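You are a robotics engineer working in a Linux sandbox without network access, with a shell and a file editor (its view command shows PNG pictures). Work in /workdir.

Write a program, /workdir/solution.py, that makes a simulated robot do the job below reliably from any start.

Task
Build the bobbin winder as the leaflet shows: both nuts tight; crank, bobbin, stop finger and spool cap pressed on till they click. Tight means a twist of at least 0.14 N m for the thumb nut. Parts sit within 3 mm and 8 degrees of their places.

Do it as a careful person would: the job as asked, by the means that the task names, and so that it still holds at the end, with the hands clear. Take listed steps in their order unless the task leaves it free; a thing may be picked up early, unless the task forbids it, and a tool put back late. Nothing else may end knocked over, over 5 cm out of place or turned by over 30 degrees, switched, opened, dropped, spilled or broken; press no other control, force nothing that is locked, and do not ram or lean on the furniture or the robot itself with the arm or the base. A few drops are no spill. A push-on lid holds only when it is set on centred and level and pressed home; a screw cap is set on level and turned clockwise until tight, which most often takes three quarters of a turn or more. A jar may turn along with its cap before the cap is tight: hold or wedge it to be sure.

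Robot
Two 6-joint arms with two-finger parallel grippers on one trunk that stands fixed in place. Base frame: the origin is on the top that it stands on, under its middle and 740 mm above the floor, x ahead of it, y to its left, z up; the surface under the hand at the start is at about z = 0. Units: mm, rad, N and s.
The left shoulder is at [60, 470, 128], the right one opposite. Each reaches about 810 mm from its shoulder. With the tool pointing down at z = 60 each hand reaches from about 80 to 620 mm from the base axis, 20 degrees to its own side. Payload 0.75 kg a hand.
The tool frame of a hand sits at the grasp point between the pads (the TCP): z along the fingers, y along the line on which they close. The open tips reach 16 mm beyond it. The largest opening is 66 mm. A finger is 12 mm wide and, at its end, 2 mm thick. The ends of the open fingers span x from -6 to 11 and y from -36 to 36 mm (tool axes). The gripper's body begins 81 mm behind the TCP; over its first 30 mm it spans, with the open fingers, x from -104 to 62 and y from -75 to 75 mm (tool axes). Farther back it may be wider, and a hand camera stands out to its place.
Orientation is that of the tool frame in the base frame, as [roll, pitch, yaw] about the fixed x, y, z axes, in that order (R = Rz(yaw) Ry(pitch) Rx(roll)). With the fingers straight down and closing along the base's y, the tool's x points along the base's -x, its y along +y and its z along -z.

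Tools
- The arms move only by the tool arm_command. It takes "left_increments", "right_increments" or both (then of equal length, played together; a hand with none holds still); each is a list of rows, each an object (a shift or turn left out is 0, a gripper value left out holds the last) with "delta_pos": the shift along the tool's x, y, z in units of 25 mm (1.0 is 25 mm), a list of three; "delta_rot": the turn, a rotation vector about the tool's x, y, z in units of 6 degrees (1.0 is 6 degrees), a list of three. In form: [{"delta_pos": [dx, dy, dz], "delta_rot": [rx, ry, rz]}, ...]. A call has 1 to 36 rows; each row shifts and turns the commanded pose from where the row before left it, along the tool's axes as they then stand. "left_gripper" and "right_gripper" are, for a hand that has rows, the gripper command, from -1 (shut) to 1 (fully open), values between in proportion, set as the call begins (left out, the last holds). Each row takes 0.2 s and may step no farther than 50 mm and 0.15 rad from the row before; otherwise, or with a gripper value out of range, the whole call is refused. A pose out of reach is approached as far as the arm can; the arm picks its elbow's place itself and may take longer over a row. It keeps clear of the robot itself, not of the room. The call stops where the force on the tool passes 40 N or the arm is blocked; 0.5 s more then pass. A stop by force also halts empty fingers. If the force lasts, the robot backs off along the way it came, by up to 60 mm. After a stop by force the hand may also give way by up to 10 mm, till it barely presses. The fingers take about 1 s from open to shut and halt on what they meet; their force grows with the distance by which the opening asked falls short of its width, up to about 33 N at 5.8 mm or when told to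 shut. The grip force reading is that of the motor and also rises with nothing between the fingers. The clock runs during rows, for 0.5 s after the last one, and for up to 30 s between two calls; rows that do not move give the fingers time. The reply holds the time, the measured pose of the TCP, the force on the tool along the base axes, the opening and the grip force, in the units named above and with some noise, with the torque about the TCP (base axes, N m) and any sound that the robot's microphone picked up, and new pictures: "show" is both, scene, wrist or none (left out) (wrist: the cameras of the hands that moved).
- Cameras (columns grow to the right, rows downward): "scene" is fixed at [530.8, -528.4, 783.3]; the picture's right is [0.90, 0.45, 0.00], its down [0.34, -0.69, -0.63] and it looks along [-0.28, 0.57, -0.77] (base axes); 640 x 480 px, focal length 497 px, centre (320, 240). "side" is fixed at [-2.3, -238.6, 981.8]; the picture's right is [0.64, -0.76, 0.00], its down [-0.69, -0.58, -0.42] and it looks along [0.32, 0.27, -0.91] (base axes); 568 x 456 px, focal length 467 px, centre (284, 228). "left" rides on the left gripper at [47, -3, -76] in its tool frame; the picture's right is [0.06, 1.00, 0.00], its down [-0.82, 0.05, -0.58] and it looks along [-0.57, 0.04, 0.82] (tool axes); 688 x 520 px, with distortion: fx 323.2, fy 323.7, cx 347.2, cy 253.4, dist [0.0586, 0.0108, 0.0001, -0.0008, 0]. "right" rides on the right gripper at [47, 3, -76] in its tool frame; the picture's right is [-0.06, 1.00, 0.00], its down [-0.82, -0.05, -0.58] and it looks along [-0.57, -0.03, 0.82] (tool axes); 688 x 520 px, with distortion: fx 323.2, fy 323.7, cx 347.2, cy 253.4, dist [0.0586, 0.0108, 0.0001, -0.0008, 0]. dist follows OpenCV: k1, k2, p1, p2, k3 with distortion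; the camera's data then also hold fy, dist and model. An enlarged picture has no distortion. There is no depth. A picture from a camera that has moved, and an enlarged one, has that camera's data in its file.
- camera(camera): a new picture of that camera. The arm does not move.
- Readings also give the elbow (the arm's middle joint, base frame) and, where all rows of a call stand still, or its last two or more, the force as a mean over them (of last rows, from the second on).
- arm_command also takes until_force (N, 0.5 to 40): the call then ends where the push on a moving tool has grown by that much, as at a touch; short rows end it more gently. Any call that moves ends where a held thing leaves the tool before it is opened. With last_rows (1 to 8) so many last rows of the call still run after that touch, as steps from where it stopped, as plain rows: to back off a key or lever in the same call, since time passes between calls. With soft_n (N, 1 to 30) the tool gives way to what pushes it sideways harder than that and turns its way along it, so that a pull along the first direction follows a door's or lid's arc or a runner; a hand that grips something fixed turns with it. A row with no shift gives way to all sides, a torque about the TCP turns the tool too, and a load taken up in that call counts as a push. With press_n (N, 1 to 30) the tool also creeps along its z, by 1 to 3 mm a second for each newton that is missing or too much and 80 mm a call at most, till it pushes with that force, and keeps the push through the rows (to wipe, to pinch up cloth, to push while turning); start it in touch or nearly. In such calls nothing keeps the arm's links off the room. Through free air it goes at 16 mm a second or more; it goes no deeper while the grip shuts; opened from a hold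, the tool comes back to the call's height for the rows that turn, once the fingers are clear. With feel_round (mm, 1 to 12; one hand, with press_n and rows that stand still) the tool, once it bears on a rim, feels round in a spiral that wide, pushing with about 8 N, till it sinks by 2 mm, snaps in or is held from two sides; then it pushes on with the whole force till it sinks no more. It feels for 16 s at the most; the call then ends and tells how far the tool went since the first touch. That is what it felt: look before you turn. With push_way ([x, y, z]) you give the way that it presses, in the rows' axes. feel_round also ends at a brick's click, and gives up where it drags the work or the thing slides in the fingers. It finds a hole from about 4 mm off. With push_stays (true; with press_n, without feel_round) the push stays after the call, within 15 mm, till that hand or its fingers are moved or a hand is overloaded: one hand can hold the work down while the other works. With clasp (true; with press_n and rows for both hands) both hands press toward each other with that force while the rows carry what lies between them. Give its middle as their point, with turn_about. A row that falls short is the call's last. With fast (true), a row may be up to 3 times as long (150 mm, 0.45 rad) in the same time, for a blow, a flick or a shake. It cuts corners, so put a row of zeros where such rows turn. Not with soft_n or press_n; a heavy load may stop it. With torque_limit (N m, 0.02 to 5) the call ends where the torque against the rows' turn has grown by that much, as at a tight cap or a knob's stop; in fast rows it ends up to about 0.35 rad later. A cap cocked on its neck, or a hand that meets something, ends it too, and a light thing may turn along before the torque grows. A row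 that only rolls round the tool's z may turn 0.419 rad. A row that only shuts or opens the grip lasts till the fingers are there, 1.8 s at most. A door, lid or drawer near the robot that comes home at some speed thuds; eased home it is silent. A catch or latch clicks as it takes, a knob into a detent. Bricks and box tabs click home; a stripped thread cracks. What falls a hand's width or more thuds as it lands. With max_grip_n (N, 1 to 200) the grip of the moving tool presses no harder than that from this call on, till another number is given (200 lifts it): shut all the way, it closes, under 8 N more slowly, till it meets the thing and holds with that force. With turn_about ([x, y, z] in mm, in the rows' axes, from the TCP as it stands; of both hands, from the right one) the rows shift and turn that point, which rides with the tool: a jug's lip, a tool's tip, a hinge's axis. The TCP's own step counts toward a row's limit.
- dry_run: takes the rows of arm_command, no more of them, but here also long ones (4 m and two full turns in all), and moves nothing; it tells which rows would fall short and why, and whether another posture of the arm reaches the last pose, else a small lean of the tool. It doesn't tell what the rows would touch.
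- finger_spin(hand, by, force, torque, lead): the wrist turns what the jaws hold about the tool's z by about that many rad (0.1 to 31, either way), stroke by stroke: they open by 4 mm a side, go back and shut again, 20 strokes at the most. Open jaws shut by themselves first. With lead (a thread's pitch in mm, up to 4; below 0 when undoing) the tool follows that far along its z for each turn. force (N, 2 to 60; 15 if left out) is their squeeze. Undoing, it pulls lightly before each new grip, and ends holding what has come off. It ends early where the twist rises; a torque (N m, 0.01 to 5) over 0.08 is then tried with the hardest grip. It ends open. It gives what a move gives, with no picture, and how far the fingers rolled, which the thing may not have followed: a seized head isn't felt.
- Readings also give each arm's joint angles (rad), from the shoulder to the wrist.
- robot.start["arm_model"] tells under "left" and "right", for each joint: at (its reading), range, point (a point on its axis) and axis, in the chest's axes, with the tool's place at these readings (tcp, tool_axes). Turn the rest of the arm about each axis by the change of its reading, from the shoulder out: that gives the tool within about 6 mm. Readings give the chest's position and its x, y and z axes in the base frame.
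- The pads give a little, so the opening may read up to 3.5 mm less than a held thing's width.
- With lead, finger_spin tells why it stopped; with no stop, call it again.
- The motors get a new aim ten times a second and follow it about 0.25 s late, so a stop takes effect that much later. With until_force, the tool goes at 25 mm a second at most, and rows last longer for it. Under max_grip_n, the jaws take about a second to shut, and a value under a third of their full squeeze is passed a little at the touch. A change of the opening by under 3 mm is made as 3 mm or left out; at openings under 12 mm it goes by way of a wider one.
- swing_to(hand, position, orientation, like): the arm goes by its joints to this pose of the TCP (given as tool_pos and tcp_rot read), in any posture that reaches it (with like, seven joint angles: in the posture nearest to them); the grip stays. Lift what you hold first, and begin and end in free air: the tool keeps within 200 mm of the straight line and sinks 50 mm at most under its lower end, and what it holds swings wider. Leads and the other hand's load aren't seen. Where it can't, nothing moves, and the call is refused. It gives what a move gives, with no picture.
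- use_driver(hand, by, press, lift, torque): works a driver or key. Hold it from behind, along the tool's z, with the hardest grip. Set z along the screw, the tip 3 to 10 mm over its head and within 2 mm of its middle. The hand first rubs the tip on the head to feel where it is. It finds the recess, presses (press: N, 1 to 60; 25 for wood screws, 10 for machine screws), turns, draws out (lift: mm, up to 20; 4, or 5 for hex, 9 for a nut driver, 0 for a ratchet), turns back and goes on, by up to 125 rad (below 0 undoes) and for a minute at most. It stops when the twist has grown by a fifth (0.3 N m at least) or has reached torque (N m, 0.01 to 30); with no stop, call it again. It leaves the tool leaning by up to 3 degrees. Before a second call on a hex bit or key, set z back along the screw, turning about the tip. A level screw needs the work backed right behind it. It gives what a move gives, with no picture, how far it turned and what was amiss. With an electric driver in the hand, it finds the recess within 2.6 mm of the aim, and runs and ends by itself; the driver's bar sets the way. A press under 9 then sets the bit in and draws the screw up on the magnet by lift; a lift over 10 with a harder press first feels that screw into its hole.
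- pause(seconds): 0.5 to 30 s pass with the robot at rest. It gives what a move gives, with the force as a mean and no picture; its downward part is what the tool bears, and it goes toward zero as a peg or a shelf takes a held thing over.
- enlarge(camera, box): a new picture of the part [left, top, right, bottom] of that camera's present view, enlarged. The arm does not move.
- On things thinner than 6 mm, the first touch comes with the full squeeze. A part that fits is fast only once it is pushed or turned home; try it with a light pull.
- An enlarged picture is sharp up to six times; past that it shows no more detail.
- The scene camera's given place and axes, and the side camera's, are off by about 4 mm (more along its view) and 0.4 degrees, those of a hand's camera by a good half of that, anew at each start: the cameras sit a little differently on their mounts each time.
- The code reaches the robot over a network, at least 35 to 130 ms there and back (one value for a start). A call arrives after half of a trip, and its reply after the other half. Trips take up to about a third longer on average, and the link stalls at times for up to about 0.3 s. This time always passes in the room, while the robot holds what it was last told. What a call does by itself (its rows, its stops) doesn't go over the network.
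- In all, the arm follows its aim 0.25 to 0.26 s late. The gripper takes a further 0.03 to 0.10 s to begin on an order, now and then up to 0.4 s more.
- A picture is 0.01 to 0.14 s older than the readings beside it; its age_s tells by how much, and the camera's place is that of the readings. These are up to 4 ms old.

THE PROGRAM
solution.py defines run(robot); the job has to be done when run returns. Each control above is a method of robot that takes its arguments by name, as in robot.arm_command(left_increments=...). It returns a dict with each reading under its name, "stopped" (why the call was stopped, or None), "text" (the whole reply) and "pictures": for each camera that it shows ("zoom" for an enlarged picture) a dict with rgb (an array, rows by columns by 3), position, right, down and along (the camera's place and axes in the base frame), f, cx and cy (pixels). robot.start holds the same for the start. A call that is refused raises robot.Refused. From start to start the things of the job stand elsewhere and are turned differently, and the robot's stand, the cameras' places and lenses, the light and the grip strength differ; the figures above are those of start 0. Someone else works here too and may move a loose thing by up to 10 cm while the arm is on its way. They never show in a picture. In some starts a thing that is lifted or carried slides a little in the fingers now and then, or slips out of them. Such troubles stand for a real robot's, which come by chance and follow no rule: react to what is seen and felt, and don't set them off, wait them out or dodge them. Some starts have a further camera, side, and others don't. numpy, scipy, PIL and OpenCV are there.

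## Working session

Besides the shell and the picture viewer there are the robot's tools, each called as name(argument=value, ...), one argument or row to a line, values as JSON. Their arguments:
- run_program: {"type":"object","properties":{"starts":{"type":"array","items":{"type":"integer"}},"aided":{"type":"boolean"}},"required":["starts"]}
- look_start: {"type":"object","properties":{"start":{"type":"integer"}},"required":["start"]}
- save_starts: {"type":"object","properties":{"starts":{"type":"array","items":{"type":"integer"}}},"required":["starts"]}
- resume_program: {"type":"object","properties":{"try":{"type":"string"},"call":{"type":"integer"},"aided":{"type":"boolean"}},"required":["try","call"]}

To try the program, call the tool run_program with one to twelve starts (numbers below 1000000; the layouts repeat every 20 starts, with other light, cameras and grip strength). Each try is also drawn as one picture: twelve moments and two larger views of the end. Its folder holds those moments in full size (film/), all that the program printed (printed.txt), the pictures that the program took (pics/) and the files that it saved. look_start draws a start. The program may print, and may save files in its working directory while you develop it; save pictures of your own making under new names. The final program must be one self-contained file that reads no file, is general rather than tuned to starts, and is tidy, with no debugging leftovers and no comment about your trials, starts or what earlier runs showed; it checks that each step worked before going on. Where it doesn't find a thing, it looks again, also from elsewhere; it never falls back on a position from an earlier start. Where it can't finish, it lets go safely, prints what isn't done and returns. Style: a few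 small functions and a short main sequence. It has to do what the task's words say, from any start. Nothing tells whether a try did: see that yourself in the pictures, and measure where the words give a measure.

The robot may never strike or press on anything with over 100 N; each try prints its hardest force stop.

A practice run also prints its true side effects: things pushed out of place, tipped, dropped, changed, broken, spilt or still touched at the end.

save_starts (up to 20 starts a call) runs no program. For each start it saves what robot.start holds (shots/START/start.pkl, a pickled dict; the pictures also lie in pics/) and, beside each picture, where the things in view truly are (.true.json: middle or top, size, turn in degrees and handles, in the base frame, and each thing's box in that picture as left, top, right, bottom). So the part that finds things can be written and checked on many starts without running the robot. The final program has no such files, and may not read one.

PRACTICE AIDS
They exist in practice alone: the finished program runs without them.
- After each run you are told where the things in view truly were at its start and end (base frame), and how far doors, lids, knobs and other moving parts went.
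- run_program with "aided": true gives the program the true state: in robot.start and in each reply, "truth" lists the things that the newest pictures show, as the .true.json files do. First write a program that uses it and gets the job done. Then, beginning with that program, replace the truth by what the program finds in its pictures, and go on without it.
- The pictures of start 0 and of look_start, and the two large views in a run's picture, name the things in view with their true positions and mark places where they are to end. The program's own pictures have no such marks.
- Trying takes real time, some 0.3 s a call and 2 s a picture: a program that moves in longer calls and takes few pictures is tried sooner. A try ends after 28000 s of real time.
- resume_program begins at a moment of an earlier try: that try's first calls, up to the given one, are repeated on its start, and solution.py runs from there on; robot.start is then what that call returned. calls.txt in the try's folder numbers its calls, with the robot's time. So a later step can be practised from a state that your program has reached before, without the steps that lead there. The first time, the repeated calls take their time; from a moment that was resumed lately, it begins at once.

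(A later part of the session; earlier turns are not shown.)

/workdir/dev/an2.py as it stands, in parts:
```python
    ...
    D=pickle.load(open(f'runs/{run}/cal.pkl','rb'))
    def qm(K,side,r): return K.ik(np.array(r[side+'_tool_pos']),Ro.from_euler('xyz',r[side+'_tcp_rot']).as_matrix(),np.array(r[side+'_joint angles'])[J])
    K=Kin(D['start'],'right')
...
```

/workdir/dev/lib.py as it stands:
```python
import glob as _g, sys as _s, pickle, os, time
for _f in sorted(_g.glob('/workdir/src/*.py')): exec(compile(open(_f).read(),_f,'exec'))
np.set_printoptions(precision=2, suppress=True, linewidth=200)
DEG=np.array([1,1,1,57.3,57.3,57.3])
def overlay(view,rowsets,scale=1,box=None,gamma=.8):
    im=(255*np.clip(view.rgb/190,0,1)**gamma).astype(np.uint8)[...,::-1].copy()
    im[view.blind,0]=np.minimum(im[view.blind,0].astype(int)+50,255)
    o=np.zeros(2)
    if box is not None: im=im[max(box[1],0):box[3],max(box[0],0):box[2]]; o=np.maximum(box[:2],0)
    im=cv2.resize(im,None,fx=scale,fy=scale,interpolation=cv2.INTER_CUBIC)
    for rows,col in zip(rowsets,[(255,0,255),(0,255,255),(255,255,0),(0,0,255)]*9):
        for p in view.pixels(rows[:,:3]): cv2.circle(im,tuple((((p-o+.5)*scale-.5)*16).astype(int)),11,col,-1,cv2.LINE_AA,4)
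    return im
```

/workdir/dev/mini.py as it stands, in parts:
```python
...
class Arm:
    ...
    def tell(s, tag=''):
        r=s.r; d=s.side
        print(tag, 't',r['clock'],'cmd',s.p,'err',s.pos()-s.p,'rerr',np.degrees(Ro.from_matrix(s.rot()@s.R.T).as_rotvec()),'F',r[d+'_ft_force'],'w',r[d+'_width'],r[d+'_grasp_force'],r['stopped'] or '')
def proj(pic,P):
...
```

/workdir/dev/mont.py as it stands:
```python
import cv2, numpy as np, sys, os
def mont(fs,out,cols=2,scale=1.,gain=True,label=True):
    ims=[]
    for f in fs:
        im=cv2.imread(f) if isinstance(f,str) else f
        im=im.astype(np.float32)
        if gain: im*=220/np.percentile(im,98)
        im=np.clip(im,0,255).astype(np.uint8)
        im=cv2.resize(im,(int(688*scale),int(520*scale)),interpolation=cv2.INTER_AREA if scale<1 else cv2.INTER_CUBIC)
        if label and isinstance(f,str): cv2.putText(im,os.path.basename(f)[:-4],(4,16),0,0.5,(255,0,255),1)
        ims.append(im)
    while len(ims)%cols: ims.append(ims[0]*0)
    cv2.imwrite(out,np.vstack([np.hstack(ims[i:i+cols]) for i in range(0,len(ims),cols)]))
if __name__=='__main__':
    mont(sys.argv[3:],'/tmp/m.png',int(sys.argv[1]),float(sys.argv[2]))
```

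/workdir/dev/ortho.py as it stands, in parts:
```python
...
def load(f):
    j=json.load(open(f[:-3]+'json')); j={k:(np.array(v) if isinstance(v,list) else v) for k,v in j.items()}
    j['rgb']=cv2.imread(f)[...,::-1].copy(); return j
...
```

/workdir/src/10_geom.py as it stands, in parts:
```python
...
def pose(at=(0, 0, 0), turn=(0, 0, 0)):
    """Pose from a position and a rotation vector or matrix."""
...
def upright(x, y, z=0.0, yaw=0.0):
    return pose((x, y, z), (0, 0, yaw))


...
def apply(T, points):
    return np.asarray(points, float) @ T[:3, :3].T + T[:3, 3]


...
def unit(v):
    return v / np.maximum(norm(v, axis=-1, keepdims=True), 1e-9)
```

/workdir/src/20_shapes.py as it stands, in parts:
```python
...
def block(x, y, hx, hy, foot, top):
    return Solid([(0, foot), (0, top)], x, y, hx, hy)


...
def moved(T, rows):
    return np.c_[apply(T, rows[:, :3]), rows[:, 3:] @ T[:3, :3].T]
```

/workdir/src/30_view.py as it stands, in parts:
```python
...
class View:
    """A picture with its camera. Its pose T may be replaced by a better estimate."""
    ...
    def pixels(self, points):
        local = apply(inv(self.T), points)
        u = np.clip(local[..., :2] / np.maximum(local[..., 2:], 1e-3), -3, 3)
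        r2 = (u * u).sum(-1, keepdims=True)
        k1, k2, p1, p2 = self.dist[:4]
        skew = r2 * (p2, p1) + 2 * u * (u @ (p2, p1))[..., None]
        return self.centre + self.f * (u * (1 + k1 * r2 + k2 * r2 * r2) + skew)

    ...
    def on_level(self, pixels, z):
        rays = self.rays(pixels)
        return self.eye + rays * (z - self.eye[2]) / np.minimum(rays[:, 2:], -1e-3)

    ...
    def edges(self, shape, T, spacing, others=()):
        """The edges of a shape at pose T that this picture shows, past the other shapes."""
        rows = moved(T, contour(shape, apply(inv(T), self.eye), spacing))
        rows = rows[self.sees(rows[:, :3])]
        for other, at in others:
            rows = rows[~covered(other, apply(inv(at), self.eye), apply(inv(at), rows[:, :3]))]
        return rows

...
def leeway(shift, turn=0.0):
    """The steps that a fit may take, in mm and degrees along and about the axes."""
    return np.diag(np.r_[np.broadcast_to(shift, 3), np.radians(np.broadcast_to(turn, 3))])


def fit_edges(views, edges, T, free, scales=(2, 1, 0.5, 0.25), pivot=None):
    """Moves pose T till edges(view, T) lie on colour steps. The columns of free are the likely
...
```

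View /workdir/start0/pics/000_scene.png

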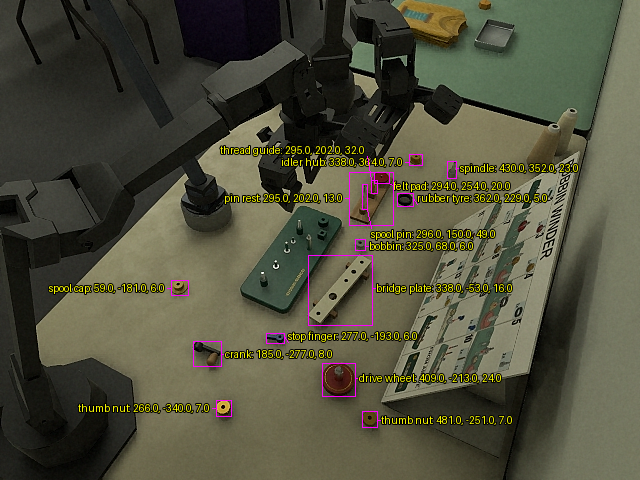

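```bash
cd /workdir && cat dev/eng.py dev/basefit.py dev/fingfit.py; cat shots/0/pics/000_scene.true.json | head -c 1500; ls runs/006_start0
```

```text
"""dev bundle tools: solids as (x,y,hx,hy,profile)"""
import numpy as np, cv2, json, pickle, glob, sys
from numpy.linalg import norm
from scipy.spatial.transform import Rotation
np.set_printoptions(precision=2, suppress=True, linewidth=200)
exec(open('/workdir/src/10_geom.py').read())
from ortho import load
class View:
    def __init__(s,pic):
        s.pic=pic; s.rgb=pic['rgb'].astype(np.float32); s.rgb*=150/np.percentile(s.rgb,90)
        R=np.stack([pic['right'],pic['down'],pic['along']],1)
        s.T=pose(pic['position'],Rotation.from_matrix(R).as_matrix())
        s.f=np.array([pic['f'],pic.get('fy',pic['f'])]); s.c=np.array([pic['cx'],pic['cy']])-HALF; s.k=np.array(pic.get('dist',np.zeros(5)))
    def pix(s,P,T=None):
        Q=apply(inv(s.T if T is None else T),P); u=Q[...,:2]/np.maximum(Q[...,2:],1); r2=(u*u).sum(-1,keepdims=True); k=s.k
        x,y=u[...,:1],u[...,1:]
        t=np.concatenate([2*k[2]*x*y+k[3]*(r2+2*x*x),k[2]*(r2+2*y*y)+2*k[3]*x*y],-1)
        return s.c+s.f*(u*(1+k[0]*r2+k[1]*r2*r2)+t)
HALF=0.5
def samples(solid,eye,step=1.0,sil_only=False):
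    """returns rows: sx,sy (box fractions), nx,ny, vertex index float; tangent"""
    x,y,hx,hy,prof=solid[:5]; prof=np.array(prof,float); out=[]
    seg=np.diff(prof,axis=0); sn=unit(np.stack([seg[:,1],-seg[:,0]],1))
    sn=np.vstack([[0,-1],sn,[0,1] if seg[-1,1]>0 else [-1,0] if seg[-1,1]==0 else sn[-1]])
    for k,(r,z) in enumerate(prof):
        rows=[]
        m=int(np.ceil(r*np.pi/2/step))
        for q in range(4):
            sx,sy=[(1,1),(-1,1),(-1,-1),(1,-1)][q]
            for a in (q+(np.arange(m)+.5)/max(m,1))*np.pi/2: rows.append([sx,sy,np.cos(a),np.sin(a)])
            L=2*(hx if q%2==0 else hy); n=int(L/step/2); a=(q+1)*np.pi/2
            for t in (np.arange(n)+.5)/max(n,1): rows.append([sx*(1-2*t) if q%2==0 else sx, sy if q%2==0 else sy*(1-2*t),np.cos(a),np.sin(a)])
        if not rows: continue
        rows=np.array(rows); rows=np.c_[rows,np.full(len(rows),k)]
        P=points(solid,rows); d=unit(eye-P); dr=(d[:,:2]*rows[:,2:4]).sum(1)
        f0=dr*sn[k,0]+d[:,2]*sn[k,1]; f1=dr*sn[k+1,0]+d[:,2]*sn[k+1,1]
        convex=sn[k,0]*sn[k+1,1]-sn[k,1]*sn[k+1,0]>0
        vis=((f0>0)|(f1>0)) if convex else ((f0>0)&(f1>0))
        if sil_only: vis=(f0>0)!=(f1>0)
        out.append(np.c_[rows,-rows[:,3],rows[:,2],rows[:,0]*0][vis])
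    for k in range(len(seg)):
        if seg[k,1]<2: continue
        n=int(seg[k,1]/step); t=k+(np.arange(n)+.5)/n
        if hx==0:
            e=eye[:2]-[x,y]; D=norm(e); c=(prof[k,0]-(eye[2]-prof[k,1])*sn[k+1,1]/sn[k+1,0])/D
            if abs(c)>=1: continue
            for sg in(-1,1):
                a=np.arctan2(e[1],e[0])+sg*np.arccos(c); tg=unit(np.array([seg[k,0]*np.cos(a),seg[k,0]*np.sin(a),seg[k,1]]))
                out.append(np.array([[0,0,np.cos(a),np.sin(a),u,*tg] for u in t]))
        elif prof[k,0]<1:
            for sx,sy in[(1,1),(-1,1),(-1,-1),(1,-1)]:
                if (eye[0]-x)*sx>hx or (eye[1]-y)*sy>hy: out.append(np.array([[sx,sy,sx*.707,sy*.707,u,0,0,1] for u in t]))
    return np.vstack(out)
def points(solid,rows):
    x,y,hx,hy,prof=solid[:5]; prof=np.array(prof,float); i=np.arange(len(prof))
    r=np.interp(rows[:,4],i,prof[:,0]); z=np.interp(rows[:,4],i,prof[:,1])
    return np.c_[x+rows[:,0]*hx+r*rows[:,2],y+rows[:,1]*hy+r*rows[:,3],z]
def hidden(P,eye,solids):
    H=np.zeros(len(P),bool); d=eye-P; L=norm(d,axis=1); d=d/L[:,None]; d[np.abs(d)<1e-9]=1e-9
    for s in solids:
        x,y,hx,hy,prof=s[:5]
        if hx>40: continue
        for (r0,z0),(r1,z1) in zip(prof[:-1],prof[1:]):
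            if z1<=z0: continue
            r=min(r0,r1)-0.15; o=P-[x,y,0]
            a,b=(z0+.1-o[:,2])/d[:,2],(z1-.1-o[:,2])/d[:,2]; lo,hi=np.minimum(a,b),np.maximum(a,b)
            if hx>0:
                for i,h in enumerate((hx+r,hy+r)):
                    a,b=(-h-o[:,i])/d[:,i],(h-o[:,i])/d[:,i]; lo=np.maximum(lo,np.minimum(a,b)); hi=np.minimum(hi,np.maximum(a,b))
            else:
                A=(d[:,:2]**2).sum(1); B=(o[:,:2]*d[:,:2]).sum(1); q=np.sqrt(np.maximum(B*B-A*((o[:,:2]**2).sum(1)-r*r),0))
                lo=np.maximum(lo,(-B-q)/A); hi=np.minimum(hi,(-B+q)/A)
            H|=(hi>np.maximum(lo,0.2))
    return H
def peaks(v,uv,n,R,blur=1.):
    d=np.arange(-R-3*blur,R+3*blur+.1,0.5); t=np.c_[-n[:,1],n[:,0]]
    pr=0
    for a in(-blur,0,blur):
        Q=(uv[:,None]+d[None,:,None]*n[:,None]+a*t[:,None]).astype(np.float32)
        pr=pr+cv2.remap(v.rgb,Q[...,0],Q[...,1],cv2.INTER_LINEAR,borderMode=cv2.BORDER_REPLICATE)/3
    from scipy.ndimage import gaussian_filter1d
    g=norm(gaussian_filter1d(pr,1.6*blur,axis=1,order=1),axis=2)*2*blur
    a,b,c=g[:,:-2],g[:,1:-1],g[:,2:]
    pk=(b>a)&(b>=c); off=d[1:-1]+np.where(pk,0.25*(a-c)/np.minimum(a-2*b+c,-1e-6),0)
    return off,pk*b*b/(b*b+36)*np.sqrt(b/(g.max(1,keepdims=True)+1e-6))*(b>2)
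def darkmask(v):
    g=cv2.GaussianBlur(v.rgb,(0,0),2); m=((g.max(2)<70)&(g[...,1]<g[...,0]*1.25)).astype(np.uint8)
    m=cv2.morphologyEx(m,cv2.MORPH_OPEN,np.ones((9,9)))
    return cv2.dilate(m,np.ones((13,13)))>0
def gather(v,T,solids,step,mask=None):
    eye=T[:3,3]; S=[]
    for i,s in enumerate(solids):
        rows=samples(s,eye,step*(2 if s[2]>30 else 1),sil_only=s[2]>30); P=points(s,rows); uv=v.pix(P,T)
        h,w=v.rgb.shape[:2]
        ok=(uv>6).all(1)&(uv<[w-6,h-6]).all(1)&~hidden(P,eye,solids)&(apply(inv(T),P)[:,2]>20)
        if mask is not None: ok[ok]&=~mask[uv[ok,1].astype(int),uv[ok,0].astype(int)]
        S.append(rows[ok])
    P=np.vstack([points(s,r) for s,r in zip(solids,S)]); tg=np.vstack(S)[:,5:8]
    uv=v.pix(P,T); t=unit(v.pix(P+.1*tg,T)-uv)
    return S,P,uv,np.c_[t[:,1],-t[:,0]]
def draw(v,T,solids,scale=1,step=1.,mask=None):
    S,P,uv,n=gather(v,T,solids,step,mask)
    im=cv2.resize(np.clip(v.rgb*1.4,0,255).astype(np.uint8)[...,::-1],None,fx=scale,fy=scale,interpolation=cv2.INTER_CUBIC)
    for p in uv: cv2.circle(im,tuple((((p+.5)*scale-.5)*16).astype(int)),12,(255,0,255),-1,cv2.LINE_AA,4)
    return im
def bundle(groups,model,par,free,sched,poseprior=(30,.2),step=1.,verbose=True,dofs=range(6)):
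    """groups: list of dict(T=camera pose in object frame, views=[View...], pivot); sched: list of sigma in mm"""
    for sg,dims in sched:
        fr=free if dims else []
        solids=model(par); nd=len(fr); n=nd+6*len(groups); blocks=[]
        for gi,g in enumerate(groups):
            for v in g['views']:
                T=g['T']@inv(g['views'][0].T)@v.T if g.get('rel') else g['T']
                if not hasattr(v,'mask'): v.mask=darkmask(v) if g.get('dark',True) else None
                S,P,uv,nn=gather(v,T,solids,step,v.mask)
                if len(P)<5: continue
                mmpx=norm(P-T[:3,3],axis=1).mean()/v.f[0]; s=max(sg/mmpx,0.7)
                off,w=peaks(v,uv,nn,min(3*s,60),blur=max(1,s/4))
                Jm=np.zeros((len(P),n))
                for k,name in enumerate(fr):
                    p2=dict(par); p2[name]+=.01; P2=np.vstack([points(s_,r) for s_,r in zip(model(p2),S)])
                    Jm[:,k]=((v.pix(P2,T)-uv)*nn).sum(1)/.01
                for k in dofs:
                    e=np.zeros(6); e[k]=.01 if k<3 else 1e-4
                    Jm[:,nd+6*gi+k]=((v.pix(P,nudged(T,e))-uv)*nn).sum(1)/e[k]
                blocks.append((Jm,off,w,s))
        x=np.zeros(n); pr=np.r_[np.full(nd,1/2.**2),np.tile([poseprior[0]**-2]*3+[poseprior[1]**-2]*3,len(groups))]
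        for it in range(8):
            H=np.diag(pr); b=np.zeros(n); q=[]
            for Jm,off,w,s in blocks:
                r=off-(Jm@x)[:,None]; W=w*np.exp(-r*r/2/s/s); W/=W.sum(1,keepdims=True)+.1
                ws=W.sum(1); H+=Jm.T@(Jm*ws[:,None])/s/s; b+=Jm.T@(W*off).sum(1)/s/s; q.append(ws.mean())
            x=np.linalg.solve(H,b)
        for k,name in enumerate(fr): par[name]+=x[k]
        for gi,g in enumerate(groups): g['T']=nudged(g['T'],x[nd+6*gi:nd+6*gi+6])
        if verbose: print(sg,np.round(np.mean(q),2),end='; ')
    if verbose: print()
    return np.array(q)
from eng import *
from mont import mont
par=dict(R=14,H=16,b=1.8,rx=-14,s1=-90.4,s2=52.4,wy=-45.4,iy=-1.6,py=24,px=22.6,qy=24,kx=32.7,ky=62.5,bx=18.6,by=95.7,
 sr=7,sh=34.5,tr=3,tt=53.4,ttr=2,tc=1.4,cr=5.7,ch=18,wr=3,wt=34,it=43,c2=4.7,pr=2,pt=32,ptr=1.,qr=5,qh=50,qr2=2.5,qt=58,kh=7.4,kz=30,ki=3.5,br=11,bh=30,bi=3.3,W=52,L=125,z0=0,b0=1)
def model(p):
    g=type('o',(),p); H=g.H
    def pin(y,cr,r,t,tr): return (g.rx,y,0,0,[(cr,H),(cr,g.ch),(r,g.ch),(r,t-g.tc),(tr,t)])
    def stud(y): return (g.rx,y,0,0,[(g.sr,H),(g.sr,g.sh),(g.tr,g.sh),(g.tr,g.tt-g.tc),(g.ttr,g.tt)])
    return [(0,0,g.W-g.R,g.L-g.R,[(g.R-g.b0,g.z0),(g.R,g.z0+g.b0),(g.R,H-g.b),(g.R-g.b,H)]),stud(g.s1),stud(g.s2),pin(g.wy,g.cr,g.wr,g.wt,g.ttr),pin(g.iy,g.cr,g.wr,g.it,g.ttr),pin(g.py,g.c2,g.pr,g.pt,g.ptr),
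      (g.px,g.qy,0,0,[(g.qr,H),(g.qr,g.qh),(g.qr2,g.qh),(g.qr2,g.qt-1),(g.qr2-1,g.qt)]),
      (g.kx,g.ky,g.kh,g.kh,[(0,H),(0,g.kz)]),(g.kx,g.ky,g.ki,g.ki,[(0,g.kz-.01),(0,g.kz)]),(g.bx,g.by,0,0,[(g.br,H),(g.br,g.bh),(g.bi,g.bh)])]
if __name__=='__main__':
    fs=sorted(glob.glob('runs/009_start0/pics/*.png'))
    G=[]
    for f in fs:
        if '000_' in f: continue
        v=View(load(f))
        if 'right' in f: G.append(dict(T=pose((-220,20,0))@nudged(v.T,np.array([-5,4,-2,0,-.054,.05])),views=[v],z=[]))
        else: G[-1]['z'].append(v)
    for f in sorted(glob.glob('runs/005_start0/pics/02*right.png')):
        v=View(load(f)); G.append(dict(T=pose((-220,20,0))@nudged(v.T,np.array([-5,4,-2,0,-.054,.05])),views=[v],z=[]))
    bundle(G,lambda p:model(p)[:1],par,['R'],[(3,0),(2,0),(2,0),(1,1),(1,1),(.5,1)])
    print(par['R'],par['H'])
    free=[k for k in par if k not in('W','L','z0','b0')]
    bundle(G,model,par,free,[(1.5,1),(1,1),(1,1),(.7,1),(.5,1)])
    for g in G: g['views']+=g['z']; g['rel']=1
    bundle(G,model,par,free,[(.7,1),(.5,1),(.4,1),(.3,1),(.2,1),(.15,1)])
    print({k:round(float(v),2) for k,v in par.items()})
    for g in G: print(gap(pose((220,-20,0))@g['T'],g['views'][0].T)*[1,1,1,57.3,57.3,57.3])
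    pickle.dump(par,open('/tmp/basepar.pkl','wb'))
    mont([draw(G[i]['views'][j],G[i]['T']@inv(G[i]['views'][0].T)@G[i]['views'][j].T,model(par)) for i,j in[(1,0),(1,1),(1,3),(1,5),(2,5),(2,7)]],'/tmp/m.png',3,.9,gain=False)
from lib import *
from mont import mont
def tool(r,side): return pose(r[side+'_tool_pos'],Rotation.from_euler('xyz',r[side+'_tcp_rot']).as_matrix())
def tv(r,side):
    v=View(r['pictures'][side]); v.T=inv(tool(r,side))@v.T; v.w=r[side+'_width']; return v
g=np.array([[11,0,14.5],[2,0,15],[-9,1,-30],[20,22,-20],[11.5,1.5,14.]])  # A near, B far, C back far inner, D back near outer, E tip outer
def lines(g,w,n=None):
    out=[]
    for s in(1,-1):
        A,B,C,D,E=(g+[0,w/2,0])*[1,s,1]
        for a,b,m,t0,t1 in((A,B,8,.15,.85),(B,C,24,.05,1),(E,D,24,.03,.8)):
            t=np.linspace(t0,t1,m); out.append(np.c_[a+np.outer(t,b-a),np.tile(unit(b-a),(m,1))])
    return np.vstack(out)
cams=[]
for run in ['010_start0','010_start5','010_start10']:
    D=pickle.load(open(f'runs/{run}/cal.pkl','rb'))
    for side in('left','right'):
        S=[s for s in D['out'] if s['side']==side]
        cams.append([tv(s['r'],side) for s in S[:16] if s['r'][side+'_width']>10])
    print(cams[-2][0].T,cams[-1][0].T) if run=='010_start0' else 0
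def camfit(vs,T,sc): return fit_edges(vs,lambda v,T:moved(T,lines(g,v.w)),T,leeway(4,.2),sc,pivot=vs[0].eye)
Ts=[np.eye(4)]*len(cams)
for it,sc in enumerate([3,3,2,1,1,.5,.5,.3,.3]):
    F=[camfit(vs,T,(sc,sc)) for vs,T in zip(cams,Ts)]; Ts=[f.T for f in F]
    H=np.eye(15)/9; b=np.zeros(15)
    for vs,T in zip(cams,Ts):
        for v in vs:
            rows=moved(T,lines(g,v.w)); px,n=v.across(rows); wd=max(sc*3.5,.7); off,st=v.steps(px,n,3*wd,max(1,wd/4))
            Jm=np.stack([((v.pixels(moved(T,lines(g+.01*e.reshape(5,3),v.w))[:,:3])-px)*n).sum(1)/.01 for e in np.eye(15)],1)/wd
            m=st*np.exp(-.5*(off/wd)**2); m/=m.sum(1,keepdims=True)+.1
            H+=Jm.T@(Jm*m.sum(1)[:,None]); b+=Jm.T@(m*off/wd).sum(1)
    g=g+np.linalg.solve(H,b).reshape(5,3)
print(g,[round(f.share,2) for f in F])
for T in Ts: print(gap(T,np.eye(4))*DEG)
R=[]
for i in range(20):
    d=pickle.load(open(f'shots/{i}/start.pkl','rb'))
    for side in('left','right'):
        f=camfit([tv(d,side)],np.eye(4),(4,3,2,1,.5,.3)); R.append(np.r_[apply(f.T,g[:2].mean(0)),f.share])
R=np.array(R); print(R[0::2].mean(0),R[1::2].mean(0),R.std(0),R.min(0),R.max(0))
mont([overlay(v,[moved(Ts[1],lines(g,v.w))]) for v in (cams[1][0],cams[1][5])],'/tmp/m.png',2,1.3,gain=False)
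{"time_s": 0.0, "things": [{"name": "drive wheel", "centre": [409.0, -213.0, 24.0], "size": [54.0, 54.0, 48.0], "yaw": -56.0, "tilt": 0, "foot_top_z": [0.0, 48.0], "box": [322, 363, 355, 396]}, {"name": "idler hub", "centre": [338.0, 364.0, 7.0], "size": [29.0, 29.0, 14.0], "yaw": 83.0, "tilt": 0, "foot_top_z": [0.0, 14.0], "box": [409, 154, 422, 165]}, {"name": "rubber tyre", "centre": [362.0, 229.0, 5.0], "size": [32.0, 32.0, 9.0], "yaw": -157.0, "tilt": 0, "foot_top_z": [0.0, 9.0], "box": [397, 193, 413, 206]}, {"name": "spindle", "centre": [430.0, 352.0, 23.0], "size": [18.0, 18.0, 45.0], "yaw": 24.0, "tilt": 0, "foot_top_z": [0.0, 45.0], "box": [447, 161, 456, 178]}, {"name": "bridge plate", "centre": [338.0, -53.0, 16.0], "size": [170.0, 28.0, 8.0], "yaw": -100.0, "tilt": 0, "foot_top_z": [12.0, 20.0], "box": [308, 255, 372, 325]}, {"name": "spool pin", "centre": [296.0, 150.0, 49.0], "size": [6.0, 6.0, 82.0], "yaw": -89.0, "tilt": 0, "foot_top_z": [8.0, 90.0], "box": [362, 184, 367, 209]}, {"name": "felt pad", "centre": [294.0, 254.0, 20.0], "size": [34.0, 34.0, 4.0], "yaw": -89.0, "tilt": 0, "foot_top_z": [18.0, 22.0], "box": [374, 172, 389, 183]}, {"name": "thread spool", "centre": [203.0, 394.0, 26.0], "size": [30.0, 30.0, 52.0], "yaw": -97.0, "tilt": 0, "foot_top_z": [0.0, 52.0]}, {"name": "thread guide", "centre": [295.0, 202.0, 32.0], "size": [6.0, 14.0, 48.0], "yaw": -89.0, "tilt": 0, "foot_top_z": [8.0, 56.0], "box": [371, 180, 377, 193]}, {"name": "thumb nut",calls.txt
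film
film.png
pics
printed.txt
solution.py
z00.pkl
z00_crank.png
z01.pkl
z01_crank.png
z02.pkl
z02_crank.png
z03.pkl
z03_crank.png
z04.pkl
z04_drive_wheel.png
z05.pkl
z05_drive_wheel.png
z06.pkl
z06_thumb_nut.png
z07.pkl
z07_thumb_nut.png
z08.pkl
z08_stop_finger.png
z09.pkl
z09_stop_finger.png
z10.pkl
z10_stop_finger.png
z11.pkl
z11_stop_finger.png
z12.pkl
z12_spool_cap.png
z13.pkl
z13_spool_cap.png
z14.pkl
z14_bridge_plate.png
z15.pkl
z15_bridge_plate.png
z16.pkl
z16_bobbin.png
z17.pkl
z17_bobbin.png
z18.pkl
z18_idler_hub.png
z19.pkl
z19_idler_hub.png
z20.pkl
z20_rubber_tyre.png
z21.pkl
z21_rubber_tyre.png
z22.pkl
z22_spindle.png
z23.pkl
z23_spindle.png
z24.pkl
z24_thread_spool.png
z25.pkl
z25_thread_spool.png
z26.pkl
z26_thread_guide.png
z27.pkl
z27_thread_guide.png
z28.pkl
z28_thread_guide.png
z29.pkl
z29_thread_guide.png
z30.pkl
z30_spool_pin.png
z31.pkl
z31_spool_pin.png
z32.pkl
z32_felt_pad.png
z33.pkl
z33_felt_pad.png
```

```bash
cd /workdir && python3 dev/mont.py 4 0.55 runs/006_start0/z0[0-9]_*.png runs/006_start0/z1[0-5]_*.png && cp /tmp/m.png /tmp/m1.png && python3 dev/mont.py 5 0.48 runs/006_start0/z1[6-9]_*.png runs/006_start0/z[23][0-9]_*.png && cat runs/006_start0/solution.py
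```

```text
import sys; sys.path.insert(0,'/workdir/dev')
from mini import *
def run(robot):
    L,R=Arm(robot,'left'),Arm(robot,'right')
    T={}
    for t in robot.start['truth']: T[t['name']]=np.array(t['centre'])
    L.go([250,300,250],down())
    k=0
    for A,names in ((R,['crank','drive wheel','thumb nut','stop finger','spool cap','bridge plate']),(L,['bobbin','idler hub','rubber tyre','spindle','thread spool','thread guide','spool pin','felt pad'])):
        for n in names:
            y0=40 if A is R else -40
            views=[(y0,20,230),(y0,-30,260)]
            if n in('crank','stop finger','thread guide'): views+=[(y0+(50 if A is R else -50),-30,260),(0,-30,260)]
            for yaw,pitch,dist in views:
                if n in ('thread guide','spool pin','felt pad','thread spool','bobbin','rubber tyre'): dist+=40
                p,Rr=camgo(A,T[n],dist,yaw,pitch,v=-80)
                p[2]=max(p[2],130 if A is L else 90)
                A.go(p,Rr,wait=2,show='wrist'); A.tell(n)
                r=findzoom(robot,A,T[n],260 if n=='bridge plate' else 130)
                pickle.dump(r,open(f'z{k:02d}.pkl','wb'))
                cv2.imwrite(f'z{k:02d}_{n.replace(" ","_")}.png',r['pictures']['zoom']['rgb'][...,::-1]); k+=1
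        A.go([250,-300 if A is R else 300,250],down())
```

View /tmp/m1.png

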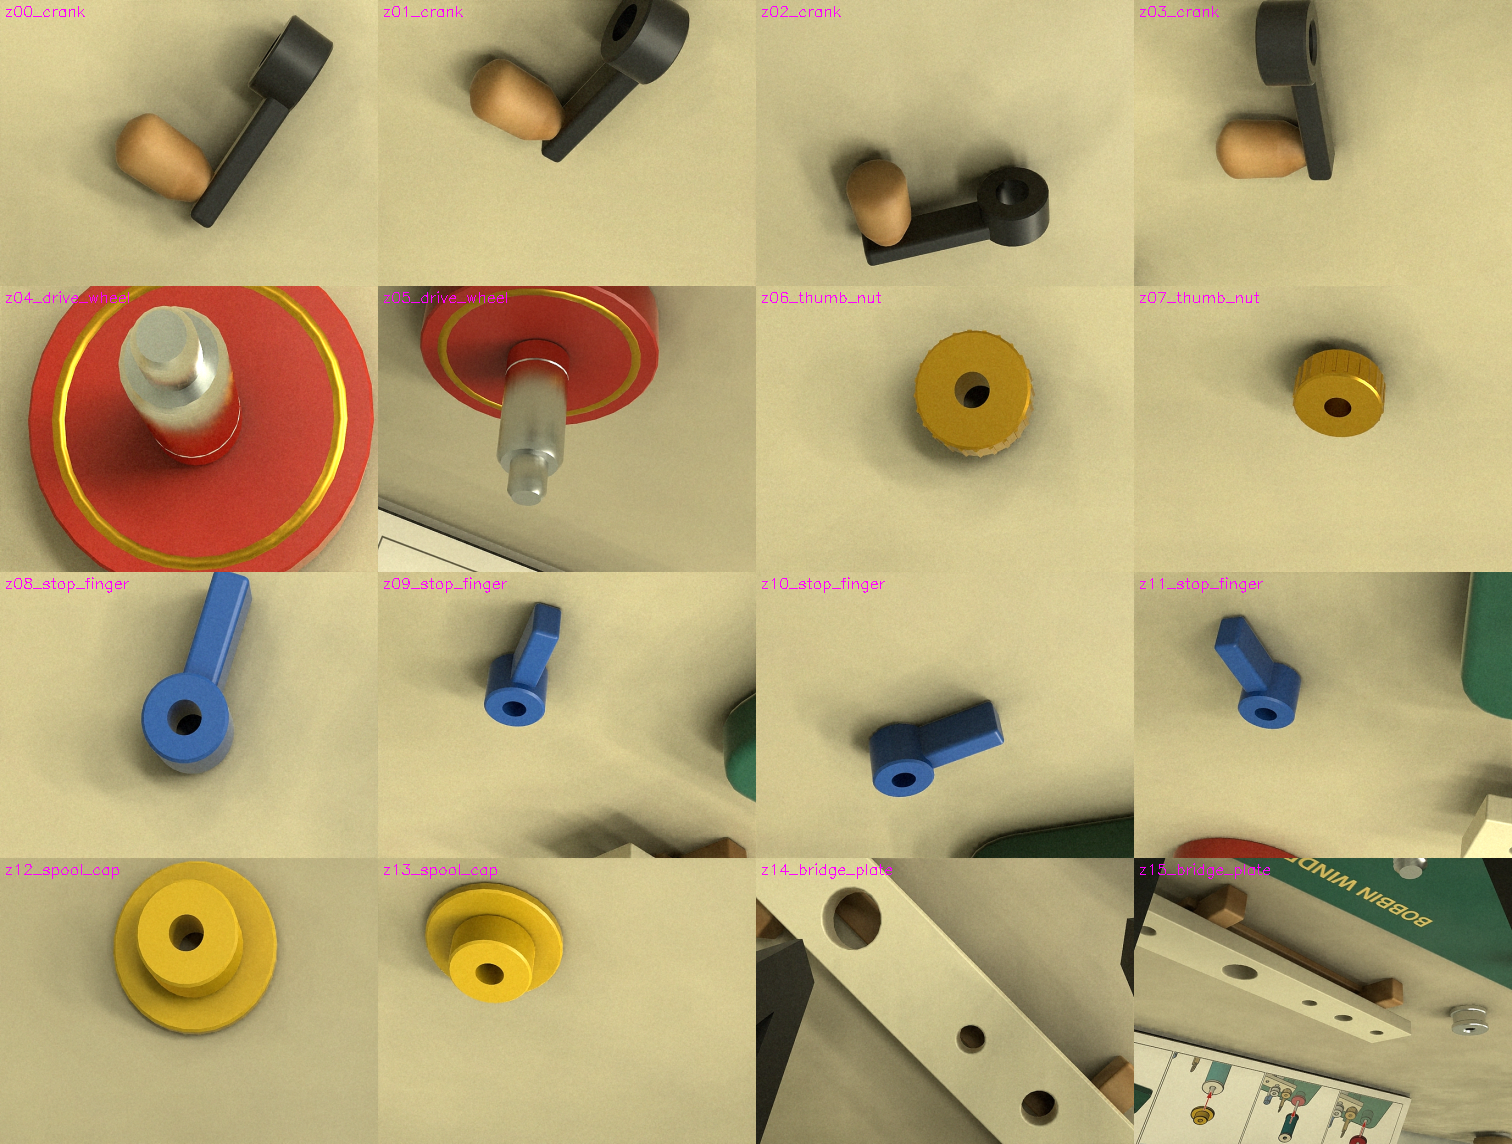

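View /tmp/m.png

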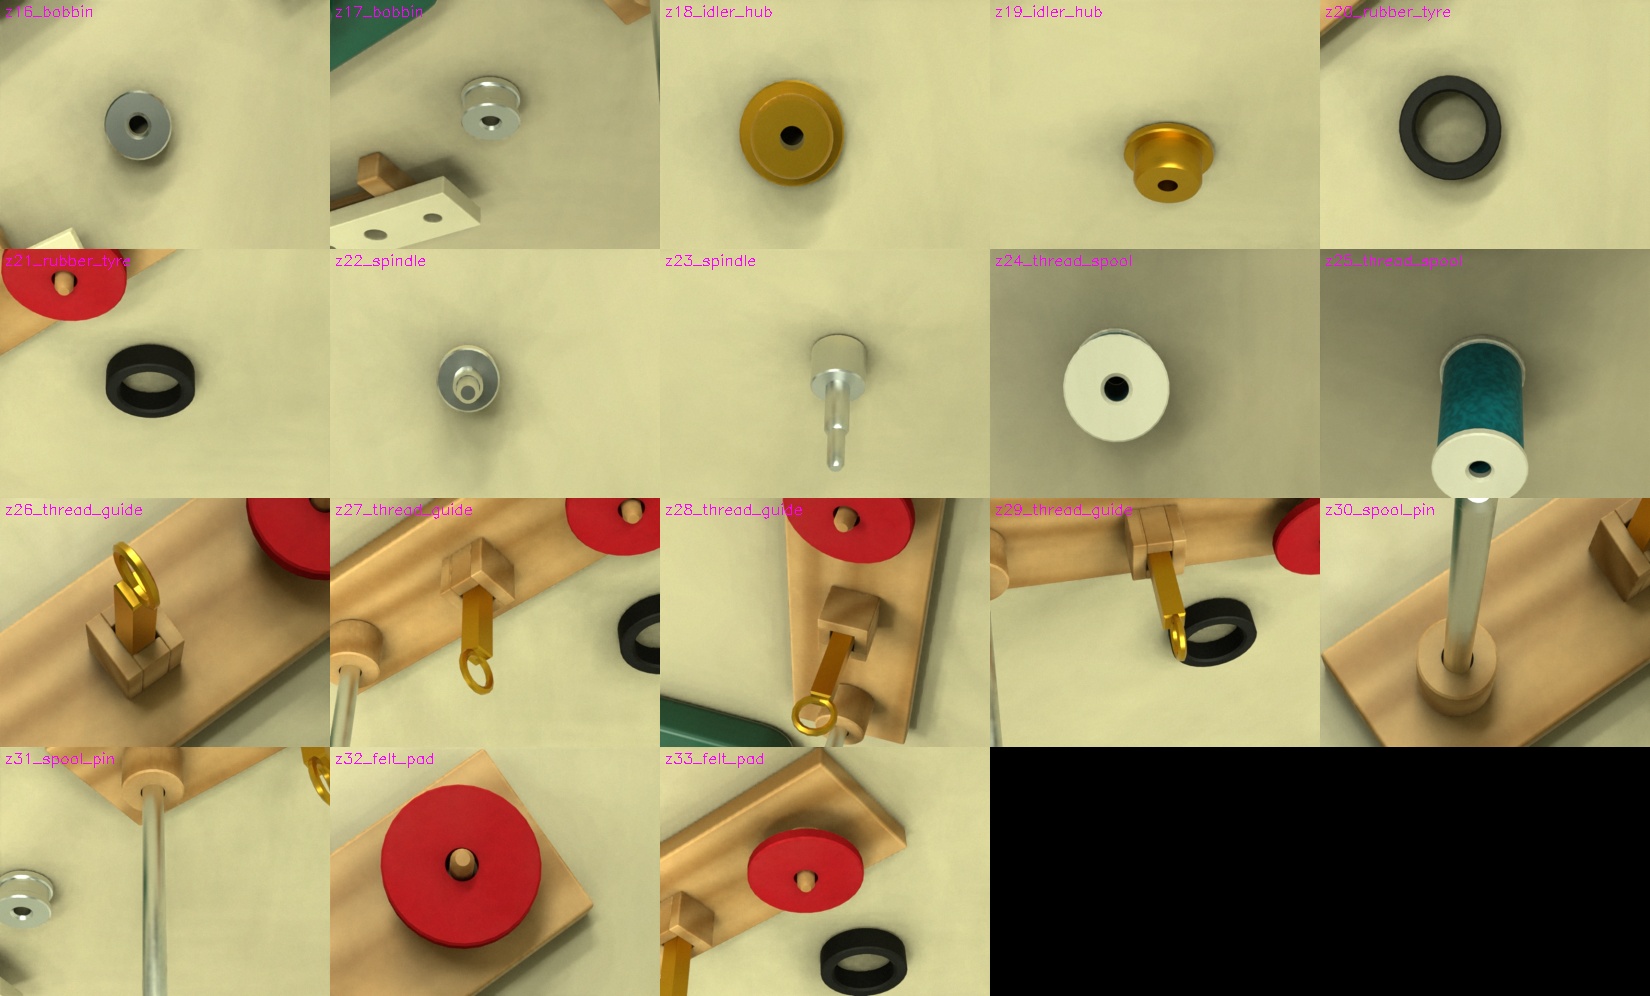

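```bash
cd /workdir && cat > /tmp/a.py <<'E'
import sys; sys.path.insert(0,'dev')
from lib import *
from mont import mont
D=pickle.load(open('runs/010_start5/cal.pkl','rb'))
ims=[]
for s in D['out'][:8]:
    if s['r']['left_width']>60 and len(ims)>0: continue
    v=View(s['r']['pictures']['left']); im=overlay(v,[],gamma=.55); print(s['r']['left_width'])
    for x in range(0,688,100): cv2.line(im,(x,0),(x,520),(255,0,255),1)
    for x in range(0,520,100): cv2.line(im,(0,x),(688,x),(255,0,255),1)
    ims.append(im)
mont(ims,'/tmp/m.png',2,1,gain=False)
E
python3 /tmp/a.py
```

```text
66.0
42.9
16.5
0.0
```

View /tmp/m.png

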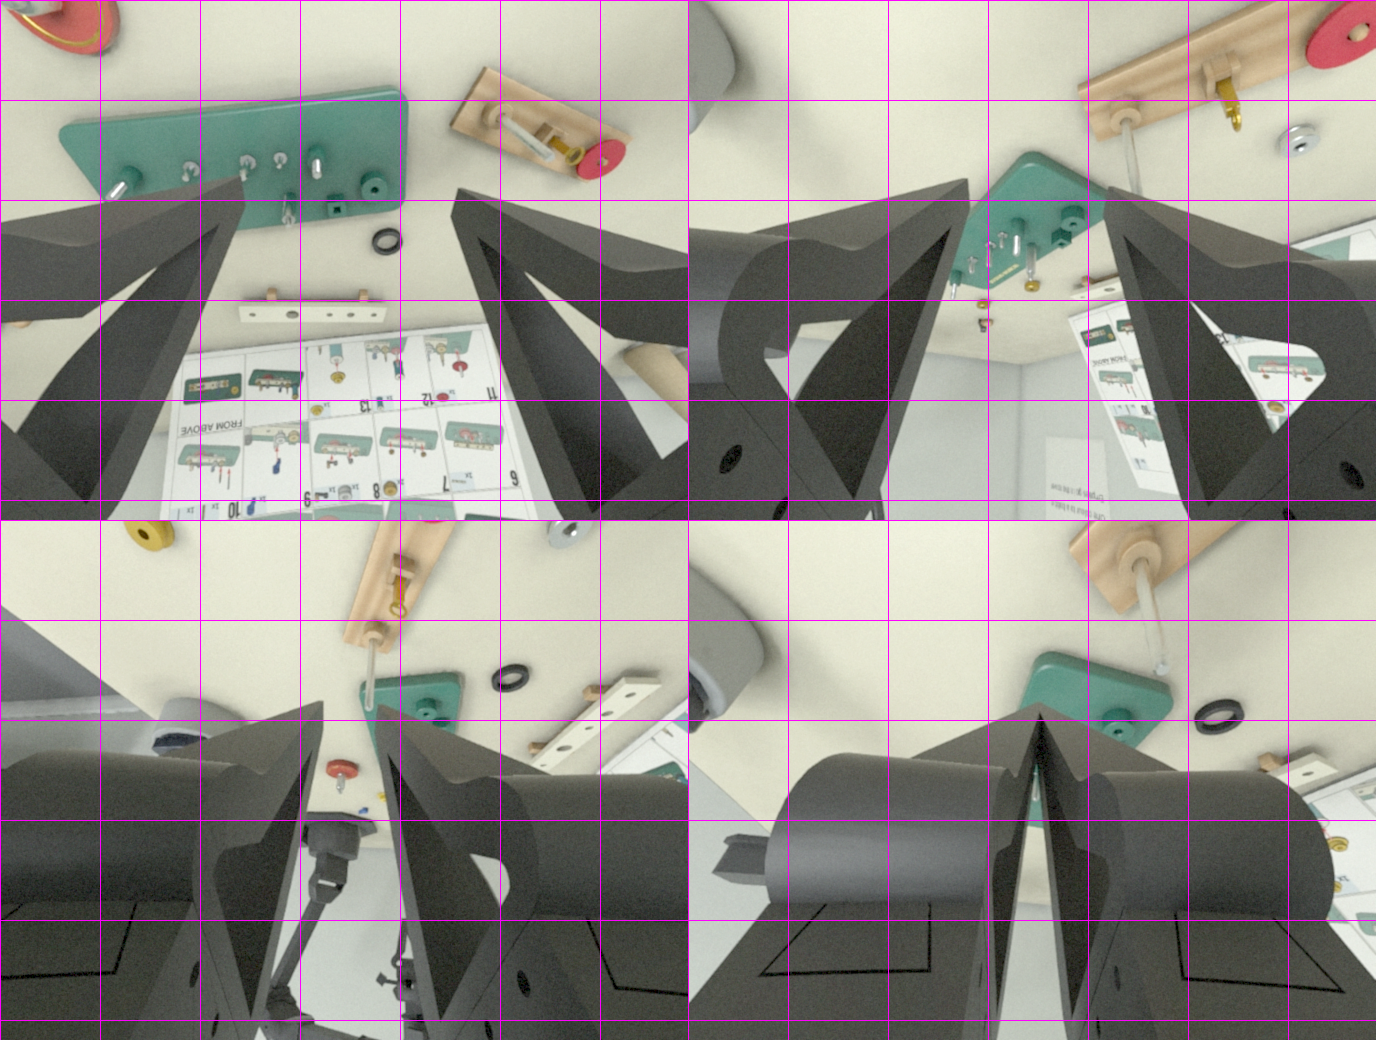

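```bash
cd /workdir && cat /tmp/basepar.pkl >/dev/null 2>&1 && python3 -c "
import pickle;print({k:round(float(v),2) for k,v in pickle.load(open('/tmp/basepar.pkl','rb')).items()})"
cat > src/40_parts.py <<'E'

# ------------------------------------------------------------------ the kit, in the base's frame

ROW = -14.0
STUDS = (-90.0, 52.0)
WHEEL_Y, IDLER_Y, SPINDLE_Y = -45.0, -1.5, 23.9
POST, SOCKET, BOSS = (22.0, 23.9), (32.0, 62.1), (18.0, 95.1)


def peg(y, collar, collar_top, radius, top):
    return Solid([(collar, 16), (collar, collar_top), (radius, collar_top), (radius, top - 1.5),
                  (radius - 1, top)], ROW, y)


BASE = [Solid([(13.4, 0), (14.4, 1), (14.4, 13.8), (12.2, 16)], 0, 0, 37.6, 110.6),
        *(peg(y, 7, 34.5, 3, 53) for y in STUDS),
        peg(WHEEL_Y, 5.7, 18, 3, 34), peg(IDLER_Y, 5.7, 18, 3, 43), peg(SPINDLE_Y, 4.7, 18, 2, 32),
        Solid([(5, 16), (5, 50), (2.5, 50), (2.5, 57), (1.5, 58)], *POST),
        block(*SOCKET, 7.3, 7.3, 16, 30), block(*SOCKET, 3.45, 3.45, 29.99, 30),
        Solid([(11, 16), (11, 29.6), (3.25, 29.6)], *BOSS)]
E
cat > dev/calan.py <<'E'
from lib import *
from kin import Kin,J
from mont import mont
import copy
def tool(r,side): return pose(r[side+'_tool_pos'],Rotation.from_euler('xyz',r[side+'_tcp_rot']).as_matrix())
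g=np.array([[11.32,-.02,16.87],[1.97,-.09,16.65],[-14.37,4.6,-28.35],[19.58,19.06,-21.29],[11.84,3.08,15.65]])-[3.95,0,.6]
def lines(w):
    out=[]
    for s in(1,-1):
        A,B,C,D,E=(g+[0,w/2,0])*[1,s,1]
        for a,b,m,t0,t1 in((A,B,8,.15,.85),(B,C,24,.05,1),(E,D,24,.03,.8)):
            t=np.linspace(t0,t1,m); out.append(np.c_[a+np.outer(t,b-a),np.tile(unit(b-a),(m,1))])
    return np.vstack(out)
def tv(r,side):
    v=View(r['pictures'][side]); v.T=inv(tool(r,side))@v.T; v.w=r[side+'_width']; return v
def camfit(vs,T,sc): return fit_edges(vs,lambda v,T:moved(T,lines(v.w)),T,leeway(4,.2),sc,pivot=vs[0].eye)
def blind(v,F,w):
    m=np.zeros(v.blind.shape,np.uint8); A,B,C,D,E=g
    for s in(1,-1):
        P=np.array([B,A,E,D+.1*(E-D),D+[1,60,0],C+[0,60,-25],B+1.45*(C-B)])
        P=(P+[0,w/2,0])*[1,s,1]
        P=np.vstack([np.linspace(a,b,6) for a,b in zip(P,np.roll(P,-1,0))])
        cv2.fillPoly(m,[v.pixels(apply(F,P)).round().astype(np.int32)],1)
    v.blind=cv2.dilate(m,np.ones((7,7)))>0
def green(v):
    c=cv2.GaussianBlur(v.rgb,(0,0),1); wh=np.median(c[:200][c[:200].min(2)>90],axis=0); c=c/wh
    m=((c[...,1]>1.2*c[...,0]+.01)&(c[...,1]>.92*c[...,2])&(c[...,1]<.8)&~v.blind).astype(np.uint8)
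    return m
if __name__=='__main__':
  for run in sys.argv[1:] if (sys:=_s) else 0:
    D=pickle.load(open(f'runs/{run}/cal.pkl','rb')); res=[]; ims=[]
    B0={'010_start0':(220,-20),'010_start5':(270,-70),'010_start10':(220,-20)}[run]
    for side in('left','right'):
        S=[s for s in D['out'] if s['side']==side]
        F=camfit([tv(s['r'],side) for s in S[:8] if s['r'][side+'_width']>10],np.eye(4),(4,3,2,1,.5,.3)).T
        for s in S:
            r=s['r']; v=tv(r,side); blind(v,F,v.w); v.T=tool(r,side)@v.T
            m=green(v); n,lab,st,ce=cv2.connectedComponentsWithStats(m)
            if n<2: continue
            P=v.on_level(ce,16); ok=(norm(P[:,:2]-[245,-20],axis=1)<170)&(st[:,4]>200); ok[0]=0
            if not ok.any(): continue
            m=np.isin(lab,np.where(ok)[0]).astype(np.uint8); m=cv2.morphologyEx(m,cv2.MORPH_CLOSE,np.ones((5,5)))
            mv=copy.copy(v); mv.rgb=np.repeat(cv2.GaussianBlur(m.astype(np.float32),(0,0),1)[...,None]*100,3,2)
            best=None
            for dx,dy in[(0,0),(20,0),(-20,0),(0,25),(0,-25)]:
                T=upright(B0[0]+dx,B0[1]+dy)
                f=fit_edges([mv],lambda v,T:v.edges(BASE[:1],T,2),T,leeway(10,4),(12,8,5,3,2),pivot=v.eye)
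                f=fit_edges([v],lambda v,T:v.edges(BASE,T,1),f.T,leeway(10,4),(2,1.5,1,1,.5,.3),pivot=v.eye)
                if best is None or f.share>best.share: best=f
                if f.share>.6: break
            f=best; res.append(dict(side=side,q0=s['q0'],qc=s['qc'],q=np.array(r[side+'_joint angles'])[J],tool=tool(r,side),cam=v.T,fit=tuple(f),F=F,w=v.w,Fz=r[side+'_ft_force']))
            im=overlay(v,[v.edges(BASE,f.T,2)]); cv2.putText(im,'%.2f %d'%(f.share,f.count),(10,500),0,2,(255,255,255),3); ims.append(im)
    pickle.dump(res,open(f'/tmp/{run}.pkl','wb')); print(run,len(res),np.round([x['fit'][1] for x in res],2))
    mont(ims[::2][:30],f'/tmp/{run}.png',6,.42,gain=False)
E
time python3 dev/calan.py 010_start0 010_start5 010_start10
```

```text
{'R': 14.48, 'H': 14.63, 'b': 2.15, 'rx': -14.03, 's1': -89.98, 's2': 52.16, 'wy': -44.91, 'iy': -1.47, 'py': 23.94, 'px': 22.01, 'qy': 23.93, 'kx': 32.06, 'ky': 62.18, 'bx': 18.04, 'by': 95.19, 'sr': 6.92, 'sh': 33.04, 'tr': 2.97, 'tt': 51.71, 'ttr': 2.02, 'tc': 1.59, 'cr': 5.67, 'ch': 16.65, 'wr': 2.98, 'wt': 32.67, 'it': 41.67, 'c2': 4.66, 'pr': 1.97, 'pt': 30.68, 'ptr': 1.02, 'qr': 4.96, 'qh': 48.63, 'qr2': 2.48, 'qt': 56.69, 'kh': 7.32, 'kz': 28.56, 'ki': 3.45, 'br': 10.96, 'bh': 28.1, 'bi': 3.25, 'W': 52.0, 'L': 125.0, 'z0': 0.0, 'b0': 1.0}Traceback (most recent call last):
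  File "/workdir/dev/calan.py", line 30, in <module>
    for run in sys.argv[1:] if (sys:=_s) else 0:
                                     ^^
NameError: name '_s' is not defined. Did you mean: 'os'?

real	0m0.736s
user	0m0.847s
sys	0m0.076s
```

```bash
cd /workdir && sed -i 's/^import glob as _g, sys as _s, pickle, os, time/import glob as _g, sys, pickle, os, time/' dev/lib.py && sed -i 's/for run in sys.argv\[1:\] if (sys:=_s) else 0:/for run in sys.argv[1:]:/' dev/calan.py && time python3 dev/calan.py 010_start0 010_start5 010_start10
```

```text
010_start0 62 [0.79 0.74 0.74 0.75 0.79 0.76 0.74 0.85 0.74 0.73 0.79 0.73 0.73 0.78 0.74 0.79 0.74 0.78 0.76 0.74 0.7  0.77 0.71 0.76 0.77 0.74 0.73 0.76 0.76 0.76 0.78 0.81 0.81 0.85 0.78 0.8  0.84 0.82 0.79
 0.8  0.8  0.49 0.82 0.8  0.83 0.8  0.81 0.83 0.82 0.82 0.84 0.85 0.81 0.82 0.82 0.81 0.8  0.83 0.84 0.82 0.8  0.83]
010_start5 63 [0.75 0.77 0.74 0.75 0.75 0.79 0.75 0.81 0.74 0.75 0.74 0.77 0.74 0.81 0.77 0.81 0.75 0.77 0.76 0.77 0.75 0.82 0.74 0.78 0.76 0.76 0.76 0.7  0.77 0.78 0.72 0.76 0.76 0.73 0.75 0.75 0.77 0.77 0.77
 0.75 0.75 0.76 0.76 0.76 0.75 0.73 0.76 0.74 0.75 0.75 0.74 0.75 0.76 0.75 0.75 0.75 0.75 0.76 0.76 0.76 0.75 0.77 0.73]
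010_start10 64 [0.8  0.8  0.73 0.5  0.77 0.64 0.79 0.82 0.78 0.79 0.83 0.61 0.81 0.5  0.8  0.8  0.57 0.52 0.79 0.79 0.79 0.45 0.44 0.79 0.78 0.81 0.57 0.83 0.54 0.8  0.78 0.45 0.77 0.76 0.75 0.77 0.77 0.21 0.77
 0.3  0.45 0.78 0.81 0.32 0.79 0.8  0.79 0.3  0.78 0.76 0.76 0.76 0.79 0.71 0.78 0.76 0.76 0.77 0.78 0.79 0.78 0.74 0.78 0.75]
real	1m22.736s
user	1m22.602s
sys	0m0.457s
```

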